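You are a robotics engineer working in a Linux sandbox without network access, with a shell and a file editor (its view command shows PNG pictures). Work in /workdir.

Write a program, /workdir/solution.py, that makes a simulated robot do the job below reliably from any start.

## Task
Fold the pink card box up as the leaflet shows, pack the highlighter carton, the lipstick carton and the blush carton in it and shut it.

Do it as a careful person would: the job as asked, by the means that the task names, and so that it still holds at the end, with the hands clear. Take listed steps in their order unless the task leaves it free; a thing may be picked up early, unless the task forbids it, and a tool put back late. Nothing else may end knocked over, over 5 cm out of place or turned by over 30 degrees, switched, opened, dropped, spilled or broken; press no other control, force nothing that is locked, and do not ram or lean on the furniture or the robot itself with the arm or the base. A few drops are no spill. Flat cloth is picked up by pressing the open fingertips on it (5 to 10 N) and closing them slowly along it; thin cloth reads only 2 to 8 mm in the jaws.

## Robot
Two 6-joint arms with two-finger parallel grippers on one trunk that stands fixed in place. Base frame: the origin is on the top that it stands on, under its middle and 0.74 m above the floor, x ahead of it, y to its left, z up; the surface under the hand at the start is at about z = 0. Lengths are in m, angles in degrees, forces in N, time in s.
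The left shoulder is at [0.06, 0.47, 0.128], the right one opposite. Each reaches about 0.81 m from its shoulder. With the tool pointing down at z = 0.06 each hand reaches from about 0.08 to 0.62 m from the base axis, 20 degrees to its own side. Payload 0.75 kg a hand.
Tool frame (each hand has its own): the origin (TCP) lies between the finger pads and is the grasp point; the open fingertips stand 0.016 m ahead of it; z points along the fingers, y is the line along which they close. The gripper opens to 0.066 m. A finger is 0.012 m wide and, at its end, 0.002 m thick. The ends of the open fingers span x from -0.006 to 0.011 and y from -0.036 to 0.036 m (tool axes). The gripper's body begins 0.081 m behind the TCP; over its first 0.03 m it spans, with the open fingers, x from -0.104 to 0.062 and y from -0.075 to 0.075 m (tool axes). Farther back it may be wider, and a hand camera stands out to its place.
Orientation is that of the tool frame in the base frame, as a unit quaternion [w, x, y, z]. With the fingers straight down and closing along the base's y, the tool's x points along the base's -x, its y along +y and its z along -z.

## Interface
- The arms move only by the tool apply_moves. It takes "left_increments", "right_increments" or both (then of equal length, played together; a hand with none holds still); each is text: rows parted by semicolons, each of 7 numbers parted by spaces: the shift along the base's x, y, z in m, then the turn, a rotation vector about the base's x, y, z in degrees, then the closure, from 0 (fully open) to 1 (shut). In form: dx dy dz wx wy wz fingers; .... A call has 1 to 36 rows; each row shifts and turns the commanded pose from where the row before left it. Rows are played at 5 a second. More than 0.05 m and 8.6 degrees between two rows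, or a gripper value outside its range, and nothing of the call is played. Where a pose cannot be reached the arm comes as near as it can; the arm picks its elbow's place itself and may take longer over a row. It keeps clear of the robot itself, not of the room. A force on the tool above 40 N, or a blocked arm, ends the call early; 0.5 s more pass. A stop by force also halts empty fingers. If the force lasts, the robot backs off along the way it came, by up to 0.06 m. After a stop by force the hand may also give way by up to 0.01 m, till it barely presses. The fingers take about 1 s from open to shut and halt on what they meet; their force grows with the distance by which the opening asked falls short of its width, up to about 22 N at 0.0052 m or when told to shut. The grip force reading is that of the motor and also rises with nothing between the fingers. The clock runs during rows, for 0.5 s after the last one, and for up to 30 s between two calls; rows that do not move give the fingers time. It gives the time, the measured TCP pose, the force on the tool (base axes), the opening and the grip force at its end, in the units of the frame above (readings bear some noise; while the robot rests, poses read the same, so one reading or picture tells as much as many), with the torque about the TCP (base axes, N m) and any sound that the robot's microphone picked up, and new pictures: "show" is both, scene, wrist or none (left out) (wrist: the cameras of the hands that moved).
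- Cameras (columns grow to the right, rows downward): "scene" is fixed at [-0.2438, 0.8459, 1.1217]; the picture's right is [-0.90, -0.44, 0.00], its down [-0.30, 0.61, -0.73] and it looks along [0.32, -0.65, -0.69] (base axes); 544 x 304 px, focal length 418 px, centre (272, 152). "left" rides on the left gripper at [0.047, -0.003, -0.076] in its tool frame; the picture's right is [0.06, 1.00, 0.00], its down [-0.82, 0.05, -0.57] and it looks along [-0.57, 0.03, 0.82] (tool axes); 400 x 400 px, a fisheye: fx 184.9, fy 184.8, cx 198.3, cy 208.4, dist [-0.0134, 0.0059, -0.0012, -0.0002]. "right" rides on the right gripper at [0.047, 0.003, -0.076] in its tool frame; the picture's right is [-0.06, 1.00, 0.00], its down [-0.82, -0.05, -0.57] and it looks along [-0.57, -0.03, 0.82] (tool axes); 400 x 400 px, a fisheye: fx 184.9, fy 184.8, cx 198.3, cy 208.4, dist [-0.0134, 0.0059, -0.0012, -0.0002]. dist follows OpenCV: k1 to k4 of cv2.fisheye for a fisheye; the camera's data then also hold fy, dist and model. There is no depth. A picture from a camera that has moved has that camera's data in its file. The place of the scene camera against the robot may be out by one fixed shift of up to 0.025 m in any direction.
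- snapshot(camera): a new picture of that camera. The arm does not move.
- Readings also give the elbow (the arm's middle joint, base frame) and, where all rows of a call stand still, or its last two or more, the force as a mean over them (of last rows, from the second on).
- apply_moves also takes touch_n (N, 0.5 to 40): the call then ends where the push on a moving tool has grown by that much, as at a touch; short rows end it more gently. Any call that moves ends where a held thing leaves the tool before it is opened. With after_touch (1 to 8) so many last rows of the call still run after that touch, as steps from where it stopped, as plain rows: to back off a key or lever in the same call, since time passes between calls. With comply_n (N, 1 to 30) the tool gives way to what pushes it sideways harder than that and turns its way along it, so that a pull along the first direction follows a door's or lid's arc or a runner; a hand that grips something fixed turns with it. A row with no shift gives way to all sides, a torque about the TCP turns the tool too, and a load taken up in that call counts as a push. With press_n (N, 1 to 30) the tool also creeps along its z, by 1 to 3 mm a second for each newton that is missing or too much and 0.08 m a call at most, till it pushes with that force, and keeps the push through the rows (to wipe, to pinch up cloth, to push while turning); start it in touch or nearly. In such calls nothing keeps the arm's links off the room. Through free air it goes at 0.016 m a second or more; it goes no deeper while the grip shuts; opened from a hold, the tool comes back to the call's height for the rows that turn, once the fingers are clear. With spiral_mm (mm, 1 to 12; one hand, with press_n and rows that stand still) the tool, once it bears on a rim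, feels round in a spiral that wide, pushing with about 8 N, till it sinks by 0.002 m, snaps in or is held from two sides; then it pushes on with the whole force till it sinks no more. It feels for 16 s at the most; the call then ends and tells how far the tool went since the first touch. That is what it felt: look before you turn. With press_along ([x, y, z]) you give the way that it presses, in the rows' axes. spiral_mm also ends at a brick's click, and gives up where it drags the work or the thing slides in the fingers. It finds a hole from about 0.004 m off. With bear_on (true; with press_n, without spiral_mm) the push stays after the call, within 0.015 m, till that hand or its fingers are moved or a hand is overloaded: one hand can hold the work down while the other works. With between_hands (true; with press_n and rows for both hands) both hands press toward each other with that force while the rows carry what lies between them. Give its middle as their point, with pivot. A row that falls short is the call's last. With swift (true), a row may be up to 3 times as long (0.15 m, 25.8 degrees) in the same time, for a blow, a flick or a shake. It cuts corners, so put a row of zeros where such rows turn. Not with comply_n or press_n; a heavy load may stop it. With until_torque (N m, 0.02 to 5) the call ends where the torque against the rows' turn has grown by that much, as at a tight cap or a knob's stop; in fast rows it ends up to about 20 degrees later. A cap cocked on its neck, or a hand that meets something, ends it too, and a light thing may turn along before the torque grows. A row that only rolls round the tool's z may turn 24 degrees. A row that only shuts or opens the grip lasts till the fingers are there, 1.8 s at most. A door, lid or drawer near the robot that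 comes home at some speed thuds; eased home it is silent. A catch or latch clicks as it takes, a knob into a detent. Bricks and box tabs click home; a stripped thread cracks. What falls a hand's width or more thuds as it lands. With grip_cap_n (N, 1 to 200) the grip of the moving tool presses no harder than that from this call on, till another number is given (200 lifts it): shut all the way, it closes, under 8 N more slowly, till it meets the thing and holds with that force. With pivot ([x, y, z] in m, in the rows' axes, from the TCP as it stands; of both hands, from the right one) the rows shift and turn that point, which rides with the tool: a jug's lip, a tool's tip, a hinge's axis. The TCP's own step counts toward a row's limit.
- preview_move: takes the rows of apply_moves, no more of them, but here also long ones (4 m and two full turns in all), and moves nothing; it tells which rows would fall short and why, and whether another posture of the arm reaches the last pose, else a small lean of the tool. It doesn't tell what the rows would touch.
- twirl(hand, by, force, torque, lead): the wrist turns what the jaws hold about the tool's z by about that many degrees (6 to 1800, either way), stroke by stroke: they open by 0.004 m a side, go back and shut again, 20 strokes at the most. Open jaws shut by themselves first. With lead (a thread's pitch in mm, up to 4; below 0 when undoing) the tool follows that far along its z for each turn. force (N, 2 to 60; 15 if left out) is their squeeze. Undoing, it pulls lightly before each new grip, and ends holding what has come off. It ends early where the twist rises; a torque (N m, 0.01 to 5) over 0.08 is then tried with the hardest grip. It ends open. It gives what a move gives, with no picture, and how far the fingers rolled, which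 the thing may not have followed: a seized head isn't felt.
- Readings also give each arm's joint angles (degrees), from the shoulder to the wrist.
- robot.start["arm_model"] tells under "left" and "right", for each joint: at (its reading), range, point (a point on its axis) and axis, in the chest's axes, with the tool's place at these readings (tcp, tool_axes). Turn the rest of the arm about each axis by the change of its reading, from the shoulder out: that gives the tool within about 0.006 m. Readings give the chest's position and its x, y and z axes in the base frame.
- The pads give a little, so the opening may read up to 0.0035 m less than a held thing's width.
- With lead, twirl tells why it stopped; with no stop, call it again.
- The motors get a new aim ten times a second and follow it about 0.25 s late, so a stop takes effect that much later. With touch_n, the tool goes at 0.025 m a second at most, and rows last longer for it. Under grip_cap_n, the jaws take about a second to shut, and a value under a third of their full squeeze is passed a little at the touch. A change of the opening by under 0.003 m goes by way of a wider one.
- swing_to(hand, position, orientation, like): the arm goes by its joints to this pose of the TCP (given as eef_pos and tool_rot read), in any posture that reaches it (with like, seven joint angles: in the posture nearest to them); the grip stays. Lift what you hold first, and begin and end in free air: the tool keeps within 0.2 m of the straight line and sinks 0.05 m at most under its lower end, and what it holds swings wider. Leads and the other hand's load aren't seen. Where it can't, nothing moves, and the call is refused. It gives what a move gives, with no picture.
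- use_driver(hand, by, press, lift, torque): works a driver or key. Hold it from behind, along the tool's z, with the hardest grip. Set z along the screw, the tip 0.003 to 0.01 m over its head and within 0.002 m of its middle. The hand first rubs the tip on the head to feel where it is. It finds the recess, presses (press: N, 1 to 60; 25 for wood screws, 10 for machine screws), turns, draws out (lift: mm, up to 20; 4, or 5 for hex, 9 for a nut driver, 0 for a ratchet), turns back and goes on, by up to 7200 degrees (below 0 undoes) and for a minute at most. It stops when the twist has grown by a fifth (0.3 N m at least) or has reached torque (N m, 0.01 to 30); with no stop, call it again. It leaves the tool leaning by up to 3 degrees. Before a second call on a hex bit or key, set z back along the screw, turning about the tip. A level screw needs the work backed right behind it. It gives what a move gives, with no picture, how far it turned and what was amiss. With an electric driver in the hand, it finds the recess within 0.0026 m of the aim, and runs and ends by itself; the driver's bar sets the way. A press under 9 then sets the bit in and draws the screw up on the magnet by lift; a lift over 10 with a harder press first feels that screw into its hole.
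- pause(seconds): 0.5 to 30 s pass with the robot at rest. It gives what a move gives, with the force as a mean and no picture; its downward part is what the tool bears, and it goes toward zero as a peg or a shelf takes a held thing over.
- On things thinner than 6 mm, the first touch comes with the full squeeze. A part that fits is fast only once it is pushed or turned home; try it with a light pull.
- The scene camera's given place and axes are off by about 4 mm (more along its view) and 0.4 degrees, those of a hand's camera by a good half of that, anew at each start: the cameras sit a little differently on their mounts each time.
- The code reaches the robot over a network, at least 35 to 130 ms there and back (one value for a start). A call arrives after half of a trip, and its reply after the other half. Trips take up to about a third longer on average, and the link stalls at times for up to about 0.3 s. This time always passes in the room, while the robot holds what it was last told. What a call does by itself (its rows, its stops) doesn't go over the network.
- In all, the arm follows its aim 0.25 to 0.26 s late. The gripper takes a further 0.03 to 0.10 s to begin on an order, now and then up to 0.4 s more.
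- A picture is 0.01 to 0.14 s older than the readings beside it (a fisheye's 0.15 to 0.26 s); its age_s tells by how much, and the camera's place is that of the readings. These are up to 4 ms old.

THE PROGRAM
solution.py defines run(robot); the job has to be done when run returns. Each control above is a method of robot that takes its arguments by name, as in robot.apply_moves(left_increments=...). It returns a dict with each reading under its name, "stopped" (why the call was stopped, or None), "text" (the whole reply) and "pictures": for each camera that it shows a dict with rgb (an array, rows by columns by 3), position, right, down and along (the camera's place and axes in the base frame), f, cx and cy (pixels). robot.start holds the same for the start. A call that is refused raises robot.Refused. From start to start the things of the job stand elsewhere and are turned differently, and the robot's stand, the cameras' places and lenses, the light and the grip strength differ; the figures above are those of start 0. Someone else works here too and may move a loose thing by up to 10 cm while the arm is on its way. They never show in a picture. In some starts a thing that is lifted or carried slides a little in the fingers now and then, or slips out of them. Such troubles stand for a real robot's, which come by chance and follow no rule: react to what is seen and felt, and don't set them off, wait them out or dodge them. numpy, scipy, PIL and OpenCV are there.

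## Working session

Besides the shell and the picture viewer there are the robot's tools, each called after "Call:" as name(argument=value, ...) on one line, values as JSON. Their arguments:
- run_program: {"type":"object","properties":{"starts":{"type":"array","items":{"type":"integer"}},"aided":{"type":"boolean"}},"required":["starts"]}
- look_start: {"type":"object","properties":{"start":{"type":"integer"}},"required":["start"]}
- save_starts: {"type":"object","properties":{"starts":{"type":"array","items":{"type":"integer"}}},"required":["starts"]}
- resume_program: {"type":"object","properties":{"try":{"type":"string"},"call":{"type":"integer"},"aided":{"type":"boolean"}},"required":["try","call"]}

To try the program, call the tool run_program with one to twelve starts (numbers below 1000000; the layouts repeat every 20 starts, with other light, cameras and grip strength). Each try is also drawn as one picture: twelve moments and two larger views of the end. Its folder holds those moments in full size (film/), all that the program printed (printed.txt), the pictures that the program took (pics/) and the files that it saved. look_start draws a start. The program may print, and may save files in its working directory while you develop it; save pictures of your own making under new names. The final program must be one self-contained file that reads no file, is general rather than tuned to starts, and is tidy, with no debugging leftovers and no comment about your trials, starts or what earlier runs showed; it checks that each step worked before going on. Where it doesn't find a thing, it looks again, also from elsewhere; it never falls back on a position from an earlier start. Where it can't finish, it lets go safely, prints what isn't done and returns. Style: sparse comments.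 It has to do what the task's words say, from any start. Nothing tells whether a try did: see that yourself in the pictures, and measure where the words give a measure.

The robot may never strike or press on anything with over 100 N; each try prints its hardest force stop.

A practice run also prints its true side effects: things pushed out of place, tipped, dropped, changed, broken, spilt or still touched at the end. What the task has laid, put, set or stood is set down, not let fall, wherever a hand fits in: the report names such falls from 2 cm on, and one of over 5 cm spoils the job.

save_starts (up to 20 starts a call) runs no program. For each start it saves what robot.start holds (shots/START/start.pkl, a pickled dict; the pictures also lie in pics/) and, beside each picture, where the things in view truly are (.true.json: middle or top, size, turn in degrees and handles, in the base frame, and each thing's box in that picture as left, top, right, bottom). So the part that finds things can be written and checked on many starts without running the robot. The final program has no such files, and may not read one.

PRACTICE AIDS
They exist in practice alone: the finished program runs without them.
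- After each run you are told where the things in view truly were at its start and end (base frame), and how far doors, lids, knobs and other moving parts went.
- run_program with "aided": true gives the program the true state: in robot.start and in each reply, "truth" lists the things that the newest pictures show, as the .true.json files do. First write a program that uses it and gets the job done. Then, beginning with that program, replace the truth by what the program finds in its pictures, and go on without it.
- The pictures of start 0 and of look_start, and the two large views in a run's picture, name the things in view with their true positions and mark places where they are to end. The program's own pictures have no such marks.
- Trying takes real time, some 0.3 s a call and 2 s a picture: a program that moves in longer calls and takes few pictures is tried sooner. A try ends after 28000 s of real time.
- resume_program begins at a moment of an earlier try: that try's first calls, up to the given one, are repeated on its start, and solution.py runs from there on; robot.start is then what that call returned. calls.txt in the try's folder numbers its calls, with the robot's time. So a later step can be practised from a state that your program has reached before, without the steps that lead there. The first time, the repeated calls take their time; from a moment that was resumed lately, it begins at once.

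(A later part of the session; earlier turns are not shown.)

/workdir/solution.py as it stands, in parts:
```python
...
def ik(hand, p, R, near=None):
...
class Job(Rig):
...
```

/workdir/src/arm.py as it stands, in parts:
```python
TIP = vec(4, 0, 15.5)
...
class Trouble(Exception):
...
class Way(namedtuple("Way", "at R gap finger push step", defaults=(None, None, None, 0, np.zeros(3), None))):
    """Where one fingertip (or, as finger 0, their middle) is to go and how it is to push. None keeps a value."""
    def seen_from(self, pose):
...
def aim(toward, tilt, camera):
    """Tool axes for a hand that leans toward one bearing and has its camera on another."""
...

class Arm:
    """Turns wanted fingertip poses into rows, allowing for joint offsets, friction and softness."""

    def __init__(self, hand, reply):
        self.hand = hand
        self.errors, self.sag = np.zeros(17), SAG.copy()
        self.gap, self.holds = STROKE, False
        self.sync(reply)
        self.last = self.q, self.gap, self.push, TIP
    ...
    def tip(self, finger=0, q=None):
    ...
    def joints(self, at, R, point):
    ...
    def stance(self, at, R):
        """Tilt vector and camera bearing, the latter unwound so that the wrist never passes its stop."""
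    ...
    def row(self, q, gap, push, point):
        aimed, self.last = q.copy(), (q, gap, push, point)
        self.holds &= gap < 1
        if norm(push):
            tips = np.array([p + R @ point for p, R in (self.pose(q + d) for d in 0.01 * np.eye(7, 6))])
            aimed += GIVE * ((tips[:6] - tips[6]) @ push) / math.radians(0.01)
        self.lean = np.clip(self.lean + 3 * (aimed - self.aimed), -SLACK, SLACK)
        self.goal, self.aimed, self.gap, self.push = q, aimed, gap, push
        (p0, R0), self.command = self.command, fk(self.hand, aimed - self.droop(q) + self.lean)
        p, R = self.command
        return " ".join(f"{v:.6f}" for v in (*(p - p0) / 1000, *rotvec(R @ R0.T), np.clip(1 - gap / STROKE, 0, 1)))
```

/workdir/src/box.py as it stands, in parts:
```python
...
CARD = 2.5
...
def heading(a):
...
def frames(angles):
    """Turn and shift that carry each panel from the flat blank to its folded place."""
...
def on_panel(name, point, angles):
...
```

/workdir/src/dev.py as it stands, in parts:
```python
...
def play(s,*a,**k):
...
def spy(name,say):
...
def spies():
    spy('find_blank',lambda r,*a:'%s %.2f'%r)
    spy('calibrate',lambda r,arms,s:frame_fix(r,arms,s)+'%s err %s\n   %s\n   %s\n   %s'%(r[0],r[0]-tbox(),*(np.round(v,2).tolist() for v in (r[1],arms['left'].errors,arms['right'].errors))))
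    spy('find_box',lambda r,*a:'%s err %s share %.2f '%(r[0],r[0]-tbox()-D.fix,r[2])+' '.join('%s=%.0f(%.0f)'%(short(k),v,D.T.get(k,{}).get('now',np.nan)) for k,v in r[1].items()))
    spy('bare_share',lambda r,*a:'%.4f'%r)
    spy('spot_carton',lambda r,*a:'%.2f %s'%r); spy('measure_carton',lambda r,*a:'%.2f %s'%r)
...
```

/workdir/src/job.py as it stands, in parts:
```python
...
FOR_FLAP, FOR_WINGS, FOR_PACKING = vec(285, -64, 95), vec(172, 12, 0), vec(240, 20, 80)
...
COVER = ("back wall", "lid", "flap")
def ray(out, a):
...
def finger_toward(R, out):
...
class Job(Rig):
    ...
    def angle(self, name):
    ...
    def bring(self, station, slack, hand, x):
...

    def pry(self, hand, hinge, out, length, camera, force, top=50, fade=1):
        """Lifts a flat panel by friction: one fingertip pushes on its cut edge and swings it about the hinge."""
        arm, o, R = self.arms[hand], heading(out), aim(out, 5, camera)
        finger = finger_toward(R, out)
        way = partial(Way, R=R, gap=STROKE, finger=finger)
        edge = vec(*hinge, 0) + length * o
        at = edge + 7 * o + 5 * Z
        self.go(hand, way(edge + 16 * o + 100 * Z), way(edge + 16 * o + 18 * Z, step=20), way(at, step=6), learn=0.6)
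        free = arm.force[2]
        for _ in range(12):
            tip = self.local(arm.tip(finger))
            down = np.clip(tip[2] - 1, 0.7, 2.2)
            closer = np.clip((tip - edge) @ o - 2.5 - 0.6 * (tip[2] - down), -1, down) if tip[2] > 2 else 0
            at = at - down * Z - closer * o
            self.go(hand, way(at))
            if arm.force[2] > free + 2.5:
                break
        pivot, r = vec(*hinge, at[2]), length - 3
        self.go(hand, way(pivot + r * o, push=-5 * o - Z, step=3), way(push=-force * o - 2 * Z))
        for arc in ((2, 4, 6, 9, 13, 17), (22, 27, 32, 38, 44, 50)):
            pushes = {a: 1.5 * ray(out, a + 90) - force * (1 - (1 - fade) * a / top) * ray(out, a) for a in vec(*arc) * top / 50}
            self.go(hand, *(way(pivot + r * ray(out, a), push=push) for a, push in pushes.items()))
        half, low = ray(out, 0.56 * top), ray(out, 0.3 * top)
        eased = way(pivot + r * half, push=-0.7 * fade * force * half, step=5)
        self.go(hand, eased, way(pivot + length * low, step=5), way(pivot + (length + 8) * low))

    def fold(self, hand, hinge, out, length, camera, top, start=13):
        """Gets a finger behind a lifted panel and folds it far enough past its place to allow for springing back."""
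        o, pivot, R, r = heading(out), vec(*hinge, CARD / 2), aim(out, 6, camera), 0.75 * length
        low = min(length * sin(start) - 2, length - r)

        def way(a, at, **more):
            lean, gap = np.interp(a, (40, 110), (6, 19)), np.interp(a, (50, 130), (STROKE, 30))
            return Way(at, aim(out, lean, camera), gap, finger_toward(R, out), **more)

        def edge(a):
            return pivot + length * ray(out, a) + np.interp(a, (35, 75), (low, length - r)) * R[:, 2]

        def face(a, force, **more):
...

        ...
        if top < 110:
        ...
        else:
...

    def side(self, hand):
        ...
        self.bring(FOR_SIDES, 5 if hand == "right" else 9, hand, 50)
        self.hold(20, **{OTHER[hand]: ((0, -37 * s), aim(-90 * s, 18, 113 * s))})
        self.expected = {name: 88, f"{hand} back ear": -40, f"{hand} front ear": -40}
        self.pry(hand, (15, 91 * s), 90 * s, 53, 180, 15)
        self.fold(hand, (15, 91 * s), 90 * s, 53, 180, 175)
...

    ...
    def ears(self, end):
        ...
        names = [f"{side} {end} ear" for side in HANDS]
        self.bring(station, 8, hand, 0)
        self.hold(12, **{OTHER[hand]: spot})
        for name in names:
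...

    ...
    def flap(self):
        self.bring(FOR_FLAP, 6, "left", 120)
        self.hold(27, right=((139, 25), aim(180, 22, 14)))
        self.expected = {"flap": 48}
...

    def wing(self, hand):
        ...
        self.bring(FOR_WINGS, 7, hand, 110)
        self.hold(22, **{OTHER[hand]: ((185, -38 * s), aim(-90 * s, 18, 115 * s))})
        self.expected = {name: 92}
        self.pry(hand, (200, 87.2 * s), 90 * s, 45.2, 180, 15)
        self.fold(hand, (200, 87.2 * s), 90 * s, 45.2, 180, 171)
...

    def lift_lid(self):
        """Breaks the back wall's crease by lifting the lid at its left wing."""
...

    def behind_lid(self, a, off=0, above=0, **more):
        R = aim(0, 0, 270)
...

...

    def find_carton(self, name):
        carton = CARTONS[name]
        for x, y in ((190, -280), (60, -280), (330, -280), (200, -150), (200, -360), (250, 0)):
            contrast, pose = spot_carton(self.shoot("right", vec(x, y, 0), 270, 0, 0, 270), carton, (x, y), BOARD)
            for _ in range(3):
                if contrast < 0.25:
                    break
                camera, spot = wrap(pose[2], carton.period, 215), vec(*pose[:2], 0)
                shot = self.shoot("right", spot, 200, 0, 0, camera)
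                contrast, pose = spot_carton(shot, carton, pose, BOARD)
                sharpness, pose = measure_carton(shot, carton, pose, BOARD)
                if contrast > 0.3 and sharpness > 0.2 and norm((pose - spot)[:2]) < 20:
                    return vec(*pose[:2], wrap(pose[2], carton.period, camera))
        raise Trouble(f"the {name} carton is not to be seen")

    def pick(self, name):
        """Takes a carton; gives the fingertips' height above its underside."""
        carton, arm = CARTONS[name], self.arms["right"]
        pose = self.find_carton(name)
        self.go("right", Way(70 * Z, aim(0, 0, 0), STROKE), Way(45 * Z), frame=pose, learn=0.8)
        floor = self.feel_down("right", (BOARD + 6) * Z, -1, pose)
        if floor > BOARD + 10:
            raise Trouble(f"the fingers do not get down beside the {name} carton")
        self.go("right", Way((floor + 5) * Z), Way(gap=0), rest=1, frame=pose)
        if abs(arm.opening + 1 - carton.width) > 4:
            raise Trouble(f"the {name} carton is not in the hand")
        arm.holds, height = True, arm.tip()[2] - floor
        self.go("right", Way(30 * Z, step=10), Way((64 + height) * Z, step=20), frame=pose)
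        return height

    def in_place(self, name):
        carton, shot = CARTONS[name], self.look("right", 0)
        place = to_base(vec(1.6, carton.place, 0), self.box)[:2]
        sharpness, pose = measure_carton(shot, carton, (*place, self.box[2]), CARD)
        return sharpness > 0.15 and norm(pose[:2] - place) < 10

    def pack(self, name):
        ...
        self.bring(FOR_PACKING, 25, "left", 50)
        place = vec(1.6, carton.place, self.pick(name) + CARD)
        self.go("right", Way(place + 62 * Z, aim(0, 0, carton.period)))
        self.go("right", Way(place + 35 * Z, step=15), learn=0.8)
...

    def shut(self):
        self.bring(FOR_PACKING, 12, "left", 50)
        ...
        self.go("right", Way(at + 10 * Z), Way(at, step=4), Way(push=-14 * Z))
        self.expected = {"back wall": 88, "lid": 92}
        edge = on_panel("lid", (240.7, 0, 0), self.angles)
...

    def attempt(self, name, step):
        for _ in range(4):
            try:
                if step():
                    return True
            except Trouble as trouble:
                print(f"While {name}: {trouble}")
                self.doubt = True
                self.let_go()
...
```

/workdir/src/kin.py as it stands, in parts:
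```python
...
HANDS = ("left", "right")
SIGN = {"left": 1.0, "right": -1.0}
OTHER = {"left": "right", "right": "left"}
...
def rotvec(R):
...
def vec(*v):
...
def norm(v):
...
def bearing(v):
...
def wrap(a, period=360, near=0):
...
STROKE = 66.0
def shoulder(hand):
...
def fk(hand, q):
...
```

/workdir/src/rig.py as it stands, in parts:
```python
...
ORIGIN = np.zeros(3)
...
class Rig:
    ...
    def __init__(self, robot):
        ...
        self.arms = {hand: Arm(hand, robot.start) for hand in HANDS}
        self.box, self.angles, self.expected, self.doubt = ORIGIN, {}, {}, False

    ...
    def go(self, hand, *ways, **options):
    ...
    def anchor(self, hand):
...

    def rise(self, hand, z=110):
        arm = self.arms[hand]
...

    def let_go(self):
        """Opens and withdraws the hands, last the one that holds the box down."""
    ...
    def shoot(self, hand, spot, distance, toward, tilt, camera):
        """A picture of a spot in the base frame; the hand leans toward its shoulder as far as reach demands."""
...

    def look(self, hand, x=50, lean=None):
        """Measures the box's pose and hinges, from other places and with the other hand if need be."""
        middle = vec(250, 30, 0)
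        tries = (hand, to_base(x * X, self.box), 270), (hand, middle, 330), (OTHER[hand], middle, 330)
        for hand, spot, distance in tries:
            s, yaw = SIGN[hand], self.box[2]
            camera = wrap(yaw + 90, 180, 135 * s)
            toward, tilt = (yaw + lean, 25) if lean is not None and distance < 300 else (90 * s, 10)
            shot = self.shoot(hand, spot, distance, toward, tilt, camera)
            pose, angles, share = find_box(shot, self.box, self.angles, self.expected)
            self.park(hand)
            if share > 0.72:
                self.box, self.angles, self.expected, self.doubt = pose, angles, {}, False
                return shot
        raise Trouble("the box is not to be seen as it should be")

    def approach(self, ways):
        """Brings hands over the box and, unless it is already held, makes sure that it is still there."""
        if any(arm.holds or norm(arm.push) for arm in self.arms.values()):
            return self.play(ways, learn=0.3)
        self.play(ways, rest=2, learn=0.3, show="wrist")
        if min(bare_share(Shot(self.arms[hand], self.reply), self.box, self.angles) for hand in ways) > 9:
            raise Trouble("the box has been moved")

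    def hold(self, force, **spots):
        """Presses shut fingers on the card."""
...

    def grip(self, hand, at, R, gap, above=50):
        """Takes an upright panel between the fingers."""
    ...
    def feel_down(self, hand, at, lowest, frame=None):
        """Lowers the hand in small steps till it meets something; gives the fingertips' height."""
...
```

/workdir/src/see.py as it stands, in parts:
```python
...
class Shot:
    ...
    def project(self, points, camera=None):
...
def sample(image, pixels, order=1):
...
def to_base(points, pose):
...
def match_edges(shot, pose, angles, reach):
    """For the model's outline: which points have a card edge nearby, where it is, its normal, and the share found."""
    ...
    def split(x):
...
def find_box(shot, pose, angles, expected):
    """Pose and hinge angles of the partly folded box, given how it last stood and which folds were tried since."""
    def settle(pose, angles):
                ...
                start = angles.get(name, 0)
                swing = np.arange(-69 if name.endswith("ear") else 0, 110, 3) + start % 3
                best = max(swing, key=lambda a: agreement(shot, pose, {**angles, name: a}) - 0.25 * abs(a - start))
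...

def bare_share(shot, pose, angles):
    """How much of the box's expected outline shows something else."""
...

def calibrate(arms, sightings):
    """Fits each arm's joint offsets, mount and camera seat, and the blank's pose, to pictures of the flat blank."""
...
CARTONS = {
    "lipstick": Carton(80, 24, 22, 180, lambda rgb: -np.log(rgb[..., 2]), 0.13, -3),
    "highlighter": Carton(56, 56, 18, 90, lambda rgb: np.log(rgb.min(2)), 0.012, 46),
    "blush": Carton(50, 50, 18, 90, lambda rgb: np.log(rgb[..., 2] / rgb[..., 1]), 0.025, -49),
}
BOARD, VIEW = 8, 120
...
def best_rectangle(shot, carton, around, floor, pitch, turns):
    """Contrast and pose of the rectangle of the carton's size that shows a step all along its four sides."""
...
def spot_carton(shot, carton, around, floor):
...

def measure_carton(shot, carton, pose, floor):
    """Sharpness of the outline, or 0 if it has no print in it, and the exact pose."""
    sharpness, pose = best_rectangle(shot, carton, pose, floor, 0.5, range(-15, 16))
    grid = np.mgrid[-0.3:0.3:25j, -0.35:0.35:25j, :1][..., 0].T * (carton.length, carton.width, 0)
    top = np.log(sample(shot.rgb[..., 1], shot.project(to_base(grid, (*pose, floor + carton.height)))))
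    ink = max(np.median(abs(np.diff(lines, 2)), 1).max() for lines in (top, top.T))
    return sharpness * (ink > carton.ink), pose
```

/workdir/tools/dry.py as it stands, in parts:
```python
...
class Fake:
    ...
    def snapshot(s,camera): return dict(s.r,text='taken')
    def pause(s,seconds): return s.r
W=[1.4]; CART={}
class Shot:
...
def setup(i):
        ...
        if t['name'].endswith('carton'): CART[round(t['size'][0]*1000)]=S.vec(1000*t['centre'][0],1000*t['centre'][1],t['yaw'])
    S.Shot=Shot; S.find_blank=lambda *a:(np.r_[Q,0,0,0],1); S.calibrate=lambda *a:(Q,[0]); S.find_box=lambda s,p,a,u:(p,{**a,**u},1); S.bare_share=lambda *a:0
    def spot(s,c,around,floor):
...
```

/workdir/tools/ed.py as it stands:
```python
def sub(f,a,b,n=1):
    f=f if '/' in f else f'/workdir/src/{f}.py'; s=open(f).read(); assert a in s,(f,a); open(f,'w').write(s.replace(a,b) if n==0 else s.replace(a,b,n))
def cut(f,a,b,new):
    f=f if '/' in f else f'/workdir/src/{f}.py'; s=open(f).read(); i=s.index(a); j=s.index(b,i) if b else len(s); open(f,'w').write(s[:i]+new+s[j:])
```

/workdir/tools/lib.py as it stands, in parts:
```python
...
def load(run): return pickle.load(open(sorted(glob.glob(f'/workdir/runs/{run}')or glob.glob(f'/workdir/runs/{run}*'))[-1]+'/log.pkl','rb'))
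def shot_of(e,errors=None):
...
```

View /workdir/v/a.png

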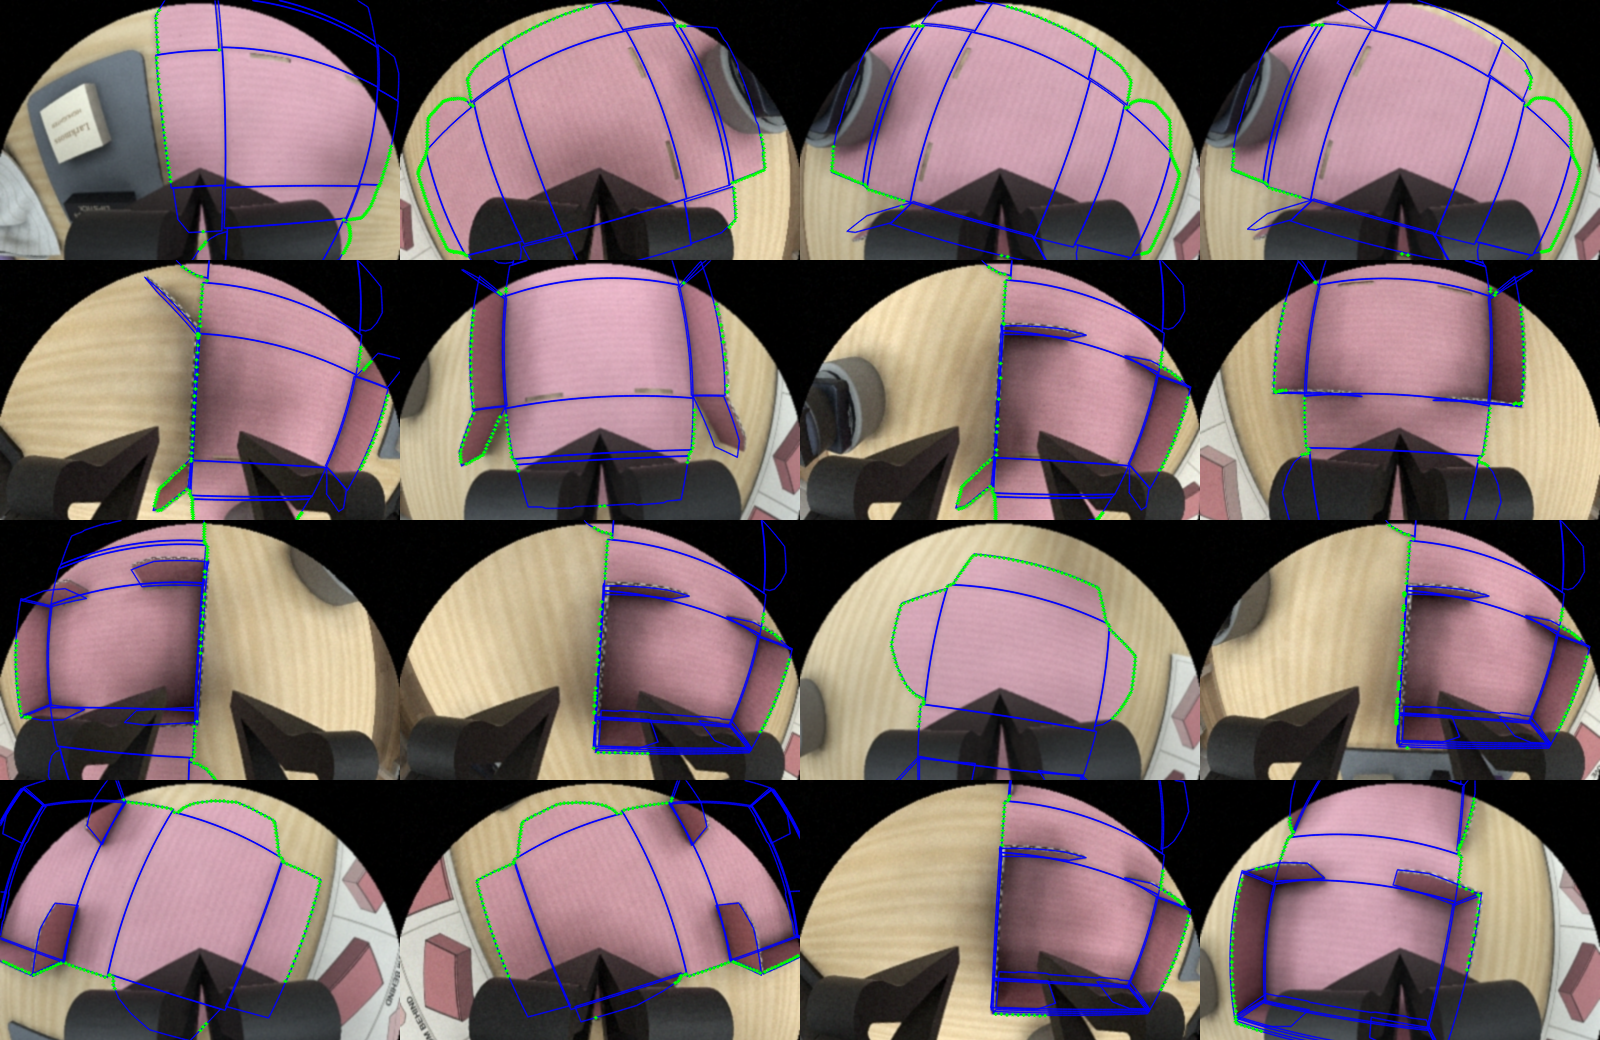

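```bash
cd /workdir; ./py - <<'E'
from ed import *
# glance
cut('see','def bare_share','def calibrate','''def outline_share(shot, pose, angles):
    return match_edges(shot, pose, angles, 5)[3]


''')
sub('dev',"spy('bare_share',lambda r,*a:'%.4f'%r)","spy('outline_share',lambda r,*a:'%.2f'%r); spy('lettering',lambda r,*a:'%.3f'%r)")
sub('/workdir/tools/dry.py',"S.bare_share=lambda *a:0","S.outline_share=S.lettering=lambda *a:1")
sub('/workdir/tools/dry.py',"    def pause(","    def preview_move(s,**k): return dict(text='ok')\n    def pause(")
sub('/workdir/pa',"l.startswith('bare_share')","l.startswith('outline_share')"); sub('/workdir/pa',"sorted(bs)[::-1][:4]","sorted(bs)[:3]"); sub('/workdir/pa',"'   bare'","'   glance'")
sub('/workdir/pa',"l.startswith('measure_carton')","l.startswith(('measure_carton','lettering'))")
sub('rig','self.box, self.angles, self.expected, self.doubt = ORIGIN, {}, {}, False','''self.box, self.angles, self.expected = ORIGIN, {}, {}
        self.doubt = self.steady = False
        self.headroom = 110''')
cut('rig','    def approach','    def hold','''    def approach(self, ways):
        """Brings hands over the box and, unless it is already held, makes sure that it is still there."""
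        if self.steady or any(arm.holds or norm(arm.push) for arm in self.arms.values()):
            return self.play(ways, learn=0.3)
        self.play(ways, rest=2, learn=0.3, show="wrist")
        if max(outline_share(Shot(self.arms[hand], self.reply), self.box, self.angles) for hand in ways) < 0.55:
            raise Trouble("the box seems to have been moved")

''')
cut('rig','        for _ in range(3):\n            lack','    def grip','''        for _ in range(4):
            lack = {hand: max(0, force + 3 - self.arms[hand].force[2]) for hand in spots}
            if max(lack.values()) < 3:
                break
            self.play({hand: [Way(push=self.arms[hand].push - 0.6 * lack[hand] * Z)] for hand in spots})

''')
cut('rig','    def look(','    def approach','''    def look(self, hand, x=50, lean=None):
        """Measures the box's pose and hinges, from other places and with the other hand if need be."""
        middle, near = vec(250, 30, 0), max(270, self.headroom + 120)
        tries = (hand, to_base(x * X, self.box), near, lean), (hand, middle, 340, None), (OTHER[hand], middle, 340, None)
        for hand, spot, distance, lean in tries:
            s, yaw = SIGN[hand], self.box[2]
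            toward, tilt = (90 * s, 10) if lean is None else (yaw + lean, 25)
            shot = self.shoot(hand, spot, distance, toward, tilt, wrap(yaw + 90, 180, 135 * s))
            pose, angles, share = find_box(shot, self.box, self.angles, self.expected)
            self.park(hand)
            if share > 0.72:
                self.doubt, self.steady = False, self.doubt and norm(pose - self.box) < 4
                self.box, self.angles, self.expected = pose, angles, {}
                return shot
        raise Trouble("the box is not to be seen as it should be")

''')
cut('rig','    def rise(','    def let_go','''    def can_go(self, hand, way):
        arm = self.arms[hand]
        (p0, R0), (p, R) = arm.command, fk(hand, arm.joints(way.at, way.R, TIP))
        return "fall short" not in self.robot.preview_move(**{hand + "_increments": as_row(p - p0, R @ R0.T, STROKE)})["text"]

    def rise(self, hand):
        arm = self.arms[hand]
        p, R = arm.tip(q=arm.goal), arm.pose(arm.goal)[1]
        ways = [Way(p), Way(p + 8 * Z, step=4), Way(vec(*p[:2], max(110, p[2] + 8)), step=20)] if p[2] < 110 else []
        if max(p[2], 110) < self.headroom - 20:
            ways.append(Way(vec(*p[:2], self.headroom), aim(bearing(shoulder(hand) - p), 30, arm.stance(p, R)[2])))
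        return ways

    def park(self, *hands):
        hands = hands or HANDS
        home = {hand: Way(vec(260, 280 * s, max(170, self.headroom)), aim(90 * s, 5, 180)) for hand, s in SIGN.items()}
        self.play({hand: [*self.rise(hand), home[hand]] for hand in hands}, frame=ORIGIN, learn=0.3)
        for hand in hands:
            if self.arms[hand].adrift:
                self.anchor(hand)

''')
sub('arm','class Arm:','''def as_row(shift, turn, gap):
    return " ".join(f"{v:.6f}" for v in (*shift / 1000, *rotvec(turn), np.clip(1 - gap / STROKE, 0, 1)))


class Arm:''')
cut('arm','        return " ".join(f"{v:.6f}" for v in (*(p - p0)',None,'        return as_row(p - p0, R @ R0.T, gap)\n')
sub('see','else 0, 110, 3) + start % 3','else 0, 97, 3) + start % 3')
cut('see','def measure_carton',None,'''def measure_carton(shot, carton, pose, floor):
    return best_rectangle(shot, carton, pose, floor, 0.5, range(-15, 16))


def lettering(shot, carton, pose, floor):
    """How strong a line of print there is on the supposed carton; shadows and gaps have none."""
    grid = np.mgrid[-0.3:0.3:25j, -0.35:0.35:25j, :1][..., 0].T * (carton.length, carton.width, 0)
    top = np.log(sample(shot.rgb[..., 1], shot.project(to_base(grid, (*pose, floor + carton.height)))))
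    return max(np.median(abs(np.diff(lines, 2)), 1).max() for lines in (top, top.T))
''')
# job
sub('job','camera, force, top=50, fade=1):','camera, force):')
cut('job','        for arc in ((2, 4, 6, 9, 13, 17)','    def fold','''        for arc in ((2, 4, 6, 9, 13, 17), (22, 27, 32, 38, 44, 50)):
            self.go(hand, *(way(pivot + r * ray(out, a), push=1.5 * ray(out, a + 90) - force * ray(out, a)) for a in arc))
        half, low = ray(out, 28), ray(out, 15)
        eased = way(pivot + r * half, push=-0.6 * force * half, step=5)
        self.go(hand, eased, way(pivot + length * low, step=5), way(pivot + (length + 8) * low))

''')
sub('job','self.hold(20, **{OTHER','self.hold(24, **{OTHER'); sub('job','self.hold(22, **{OTHER','self.hold(24, **{OTHER'); sub('job','self.hold(27, right','self.hold(26, right')
sub('job','53, 180, 15)','53, 180, 21)'); sub('job','45.2, 180, 15)','45.2, 180, 21)')
sub('job','''        self.bring(station, 8, hand, 0)
''','''        self.expected = {**{name: self.angle(name) for name in names}, **self.expected}
        self.bring(station, 8, hand, 0)
''')
cut('job','    def behind_lid','    def find_carton','''    def behind_lid(self, wall, lid, off=0, above=0, **more):
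        edge = on_panel("lid", (240.7, 48, 0), {"back wall": wall, "lid": lid})
        at = edge - np.interp(wall + lid, (50, 85), (14, 20)) * ray(0, max(90, wall + lid)) + vec(off + 1.5, 0, above)
        return Way(at, aim(0, np.interp(wall + lid, (90, 130), (21, 30)), 270), 0, **more)

    def raise_lid(self, wall, lid):
        high = self.behind_lid(wall, lid, 30, 75)
        self.go("left", high._replace(at=vec(*high.at[:2], max(170, self.headroom))), high, learn=0.3)
        self.go("left", self.behind_lid(wall, lid, 30, step=15))
        for arc in np.split(np.linspace(wall, 90, 16), 2):
            self.go("left", *(self.behind_lid(a, lid, push=-0.7 * X, step=12) for a in arc))

    def back(self):
        self.bring(FOR_PACKING, 8, "left", 90)
        self.hold(15, right=((8, -45), aim(180, 20, 14)))
        self.expected = {"back wall": 31, "lid": 0}
        self.lift_lid()
        self.raise_lid(18, 0)
        lowering = [self.behind_lid(a, 0) for a in range(82, 29, -8)]
        self.go("left", *lowering, self.behind_lid(34, 0, 25), self.behind_lid(34, 0, 25, 85))
        self.park()
        self.look("left", 50)
        return self.angle("back wall") > 22

''')
cut('job','    def find_carton','    def in_place','''    def find_carton(self, name):
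        carton = CARTONS[name]
        for x, y in ((190, -280), (60, -280), (330, -280), (200, -150), (200, -360), (250, 0)):
            contrast, pose = spot_carton(self.shoot("right", vec(x, y, 0), 270, 0, 0, 270), carton, (x, y), BOARD)
            for _ in range(3):
                if contrast < 0.3:
                    break
                spot = vec(*pose[:2], 0)
                camera = wrap(pose[2], carton.period, bearing(shoulder("right") - spot))
                shot = self.shoot("right", spot, 200, 0, 0, camera)
                contrast, pose = spot_carton(shot, carton, pose, BOARD)
                sharpness, pose = measure_carton(shot, carton, pose, BOARD)
                if sharpness > 0.17 and lettering(shot, carton, pose, BOARD) > carton.ink and norm((pose - spot)[:2]) < 20:
                    return vec(*pose[:2], wrap(pose[2], carton.period, camera))
        raise Trouble(f"the {name} carton is not to be seen")

    def pick(self, name):
        """Takes a carton; gives how far the fingertips are behind its middle and above its underside."""
        carton, arm, R = CARTONS[name], self.arms["right"], aim(0, 0, 0)
        pose = self.find_carton(name)
        back = next((d for d in (0, 5, 10) if self.can_go("right", Way(vec(-d - 4, 0, BOARD - 6), R).seen_from(pose))), 16)
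        pose[:2] = to_base(-back * X, pose)[:2]
        self.go("right", Way(70 * Z, R, STROKE), Way(45 * Z), frame=pose, learn=0.8)
        floor = self.feel_down("right", (BOARD + 6) * Z, -1, pose)
        if floor > BOARD + 10:
            raise Trouble(f"the fingers do not get down beside the {name} carton")
        self.go("right", Way((floor + 5) * Z), Way(gap=0), rest=1, frame=pose)
        if abs(arm.opening + 1 - carton.width) > 4:
            raise Trouble(f"the {name} carton is not in the hand")
        arm.holds, height = True, arm.tip()[2] - floor
        self.go("right", Way(30 * Z, step=10), Way((70 + height) * Z, step=20), frame=pose)
        return back, height

''')
sub('job','''        place = vec(1.6, carton.place, self.pick(name) + CARD)
        self.go("right", Way(place + 62 * Z''','''        back, height = self.pick(name)
        place = vec(1.6, carton.place, CARD + height) - back * heading(carton.period)
        self.go("right", Way(place + 68 * Z''')
cut('job','        self.expected = {"back wall": 88','    def attempt','''        wall, lid = self.angle("back wall"), min(self.angle("lid"), 42)
        self.expected, self.headroom = {"back wall": 88, "lid": 93}, 225
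        self.angles.update({"back wall": 50, "lid": 48})
        self.raise_lid(wall, lid)
        self.tuck_lid(lid)
        self.park("left")
        self.park()
        self.look("left", 0, lean=30)
        return self.angle("back wall") > 80 and self.angle("back wall") + self.angle("lid") > 174

''')
sub('job','    def shut(self):','''    def tuck_lid(self, start):
        arm, rear = self.arms["left"], finger_toward(aim(0, 0, 270), 0)

        def outside(name, x, lid, flap, wall):
            R, p = frames(dict(zip(COVER, (wall, lid + 90 - wall, flap))))[name]
            return R @ vec(x, 48, 0) + p, R[:, 2]

        def on_lid(lid, tilt, gap, x, force=1, wall=90, step=None):
            at, inward = outside("lid", x, lid, 0, wall)
            return Way(at, aim(0, tilt, 270), gap, rear, force * inward, step)

        def on_flap(lid, flap, tilt, gap=52, wall=86):
            at, inward = outside("flap", 266, lid, flap, wall)
            return Way(at, aim(0, tilt, 270), gap, -rear, (flap - 40) / 18 * inward, 6)

        self.go("left", *(self.behind_lid(90, a, push=-ray(0, a)) for a in np.linspace(start, 42, 9)))
        # The front finger curls the flap in while the rear one stays on the lid.
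        curl = (42, 49, 16, 44, 89), (46, 60, 11, 46, 88), (50, 72, 2, 50), (55, 85, -5), (60, 96, -10)
        for way in (
            on_lid(42, 30, 44, 220),
            *(on_flap(*stage) for stage in curl),
            *(on_flap(a, 102, -12) for a in (63, 68, 74)),
            on_lid(76, -6, 60, 193, wall=86),
            on_lid(77, 0, STROKE, 193, wall=86),
            *(on_lid(a, 4, STROKE, 193, 4, 88, 3) for a in (80, 84, 87, 88.5)),
        ):
            self.go("left", way)
            if arm.tip(way.finger)[2] > way.at[2] + 16:
                raise Trouble("the lid does not go down")

    def shut(self):''')
E
./mk; ./py tools/dry.py 8 | tail -12; cat > /tmp/a.py <<'E'
from lib import *
for d in sorted(glob.glob(f'/workdir/runs/036*')):
    L=load(d.split('/')[-1]); o=[]
    for e in L:
        for v in e.get('vision',[]):
            if v[0]=='measure_carton' and v[1][-1]==8 and v[2][0]>0: o.append('%d:%.3f'%(e['step'],lettering(shot_of(e),list(CARTONS.values())[e['step']-10],v[2][1],8)))
    print(*o)
E
./py /tmp/a.py
```

```text
steps 0 None
#212 fold |l[200 54 10] ['47 30 86 16 49 38; NEAR 22 l_rail r_fish '] 
#213 fold |l[200. 53.9 7.8] ['47 30 86 16 49 38; NEAR 21 l_rail r_fish '] 
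#214 fold |l[200 99 71] ['43 20 91 16 56 36; NEAR 23 l_rail r_fish '] 
#234 fold |r[200 -54 10] ['49 33 81 15 51 41; NEAR 22 l_fish r_rail '] 
#235 fold |r[200. -53.9 7.8] ['49 33 81 15 51 41; NEAR 21 l_fish r_rail '] 
#236 fold |r[200 -99 71] ['45 23 86 15 57 39; NEAR 23 l_fish r_rail '] 
While raising the back wall: the left hand cannot reach [239. 288.  70.]
While raising the back wall: the left hand cannot reach [239. 288.  70.]
While raising the back wall: the left hand cannot reach [239. 288.  70.]
While raising the back wall: the left hand cannot reach [239. 288.  70.]
NOT DONE
t=836 real 10
10:0.436 11:0.111 12:0.123 12:0.133 12:0.111 12:0.136
10:0.515 11:0.094 12:0.151
10:0.292 10:0.222 10:0.206 10:0.213
10:0.423 11:0.115 12:0.087
10:0.541 11:0.147 12:0.136
10:0.528 11:0.121 12:0.115
```

```bash
cd /workdir; cat > /tmp/a.py <<'E'
import solution as S, numpy as np
from solution import *
for box in (vec(240,20,80),vec(248,28,76),vec(232,28,76),vec(248,28,84)):
  for cam in (270,285,90):
    o=[]
    for a,off,ab in((18,30,75),(18,30,0),(30,30,0),(30,0,0),(50,0,0),(70,0,0),(90,0,0)):
        w=Job.behind_lid(None,a,0,off,ab)._replace(R=aim(0,21,cam)).seen_from(box); q=ik('left',w.at-w.R@TIP,w.R); o.append('%d,%d,%d'%tuple(q[3:]))
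    print(box,cam,*o)
E
./py /tmp/a.py; cat > /tmp/b.py <<'E'
from lib import *
def let(shot,carton,pose,floor,n):
    grid = np.mgrid[-0.33:0.33:n*1j, -0.35:0.35:25j, :1][..., 0].T * (carton.length, carton.width, 0)
    top = np.log(sample(shot.rgb[..., 1], shot.project(to_base(grid, (*pose, floor + carton.height)))))
    return np.median(abs(np.diff(top, 2)), 1).max()
T=[];Fa=[]
for d in sorted(glob.glob(f'/workdir/runs/03[56]*')):
    L=load(d.split('/')[-1])
    for e in L:
        for v in e.get('vision',[]):
            if v[0]=='measure_carton' and v[1][-1]==8 and e['step']==10:
                (T if norm(v[2][1][:2]-1000*np.array(e['T']['lipstick carton']['centre'][:2]))<10 else Fa).append([let(shot_of(e),CARTONS['lipstick'],v[2][1],8,n) for n in(12,15,19,23,27)])
print(np.array(T)); print(np.max(Fa,0),len(Fa))
E
./py /tmp/b.py
```

```text
[240.  20.  80.] 270 22,62,-170 27,46,-179 24,52,-171 24,49,-164 19,56,-152 16,59,-141 14,59,-132
[240.  20.  80.] 285 22,62,-154 27,46,-164 24,52,-156 23,49,-149 19,56,-136 16,59,-126 14,59,-117
[240.  20.  80.] 90 22,62,9 27,46,0 24,52,7 24,50,14 20,57,26 17,59,37 14,60,45
[248.  28.  76.] 270 22,65,-179 27,49,172 24,55,179 24,53,-174 21,59,-161 18,61,-150 16,61,-141
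[248.  28.  76.] 285 22,65,-163 27,49,-172 24,55,-165 24,53,-158 21,59,-146 18,61,-135 16,61,-125
[248.  28.  76.] 90 22,65,0 27,49,-8 25,55,0 24,53,5 21,59,17 19,62,28 16,62,38
[232.  28.  76.] 270 22,65,-177 27,49,173 24,55,-178 24,52,-172 21,59,-159 18,61,-147 16,60,-138
[232.  28.  76.] 285 22,65,-162 27,49,-171 24,55,-163 24,52,-156 21,59,-144 18,61,-132 16,60,-123
[232.  28.  76.] 90 22,65,2 27,49,-6 24,55,0 24,52,7 21,59,19 18,61,31 16,61,40
[248.  28.  84.] 270 21,62,-165 27,45,-175 23,51,-166 23,48,-159 18,55,-147 15,58,-136 13,58,-128
[248.  28.  84.] 285 21,62,-150 27,45,-159 23,51,-151 23,48,-144 18,55,-131 15,58,-121 13,58,-113
[248.  28.  84.] 90 21,62,13 27,45,3 24,51,12 23,48,19 19,55,31 16,58,41 13,59,50
[[0.59 0.56 0.52 0.44 0.44]
 [0.69 0.7  0.57 0.6  0.57]
 [0.58 0.71 0.55 0.48 0.51]
 [0.61 0.68 0.54 0.51 0.58]
 [0.48 0.59 0.38 0.29 0.26]
 [0.35 0.34 0.26 0.24 0.22]
 [0.35 0.46 0.24 0.23 0.21]
 [0.33 0.39 0.29 0.26 0.22]
 [0.49 0.66 0.41 0.43 0.42]
 [0.5  0.8  0.56 0.53 0.49]
 [0.64 0.78 0.54 0.46 0.44]]
[0.35 0.23 0.15 0.1  0.07] 22
```

```bash
cd /workdir; ./py - <<'E'
from ed import *
cut('job','    def behind_lid','    def raise_lid','''    def behind_lid(self, wall, lid, off=0, above=0, **more):
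        edge, a = on_panel("lid", (240.7, 48, 0), {"back wall": wall, "lid": lid}), wall + lid
        at = edge - np.interp(a, (50, 85), (14, 20)) * ray(0, max(90, a)) + vec(off + 1.5, 0, above)
        return Way(at, aim(0, np.interp(a, (90, 130), (21, 30)), np.interp(a, (20, 70), (297, 270))), 0, **more)

''')
sub('see','0.13, -3)','0.11, -3)')
E
./mk; ./py tools/dry.py 8 | tail -n +9 | cut -c1-110
```

```text
steps 0 None
#145 roll_front |r[-29 -22 33] ['65 36 70 0 73 83; NEAR 22 l_rail r_rail '] 
#146 roll_front |r[-37 -22 23] ['65 36 72 0 71 83; NEAR 23 l_rail r_rail '] 
#147 lock_front |r[-38 -22 9] ['65 39 68 0 75 83; NEAR 22 l_rail r_rail '] 
#148 lock_front |r[-63 -22 9] o1.4 ['65 38 71 0 73 83; NEAR 22 l_rail r_rail '] 
#161 park |l[345 -5 170] ['40 -16 116 3 77 39; JUMP 16 NEAR 24 l_d405 r_rail '] 
#172 pry |l[282.7 35. 0.3] ['57 7 124 3 43 60; NEAR 23 l_rail r_fish '] 
#173 pry |l[281 35 13] ['57 5 123 3 46 60; NEAR 22 l_rail r_fish '] 
#174 pry |l[268 35 32] ['58 5 119 2 50 62; NEAR 17 l_rail r_fish '] 
#175 pry |l[292 35 14] ['56 3 125 3 45 59; NEAR 18 l_rail r_fish '] 
#178 fold |l[269 35 26] ['57 4 122 4 46 59; NEAR 22 l_rail r_fish '] 
#179 fold |l[240 35 35] ['57 2 123 10 40 54; NEAR 24 l_rail r_fish '] 
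#212 fold |l[200 54 10] ['47 30 86 16 49 38; NEAR 22 l_rail r_fish '] 
#213 fold |l[200. 53.9 7.8] ['47 30 86 16 49 38; NEAR 21 l_rail r_fish '] 
#214 fold |l[200 99 71] ['43 20 91 16 56 36; NEAR 23 l_rail r_fish '] 
#234 fold |r[200 -54 10] ['49 33 81 15 51 41; NEAR 22 l_fish r_rail '] 
#235 fold |r[200. -53.9 7.8] ['49 33 81 15 51 41; NEAR 21 l_fish r_rail '] 
#236 fold |r[200 -99 71] ['45 23 86 15 57 39; NEAR 23 l_fish r_rail '] 
#344 tuck_lid |l[-48 48 93] ['76 33 63 -3 92 -113; NEAR 21 l_rail r_rail '] 
#345 tuck_lid |l[-48 48 85] ['76 35 61 -4 94 -112; NEAR 15 l_rail r_rail '] 
#346 tuck_lid |l[-50 48 75] ['77 36 62 -4 92 -112; NEAR 14 l_rail r_rail '] 
#347 tuck_lid |l[-51 48 63] ['77 37 63 -4 90 -112; NEAR 14 l_rail r_rail '] 
#348 tuck_lid |l[-3 48 73] ['76 33 68 -2 83 -113; NEAR 12 l_fa r_rail '] 
#349 tuck_lid |l[-3 48 72] ['75 29 73 0 76 -114; NEAR 12 l_fa r_rail '] 
#350 tuck_lid |l[-6 48 68] ['74 27 77 1 70 -115; NEAR 13 l_fa r_rail '] 
#351 tuck_lid |l[-7 48 63] ['75 28 78 1 70 -115; NEAR 14 l_fa r_rail '] 
#352 tuck_lid |l[-7 48 59] ['75 28 78 1 69 -115; NEAR 14 l_fa r_rail '] 
#353 tuck_lid |l[-7 48 57] ['75 28 78 1 69 -115; NEAR 14 l_fa r_rail '] 
#354 park |l[200 30 225] ['49 -14 103 5 82 11; NEAR 13 l_fa r_rail '] 
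t=880 real 10
```

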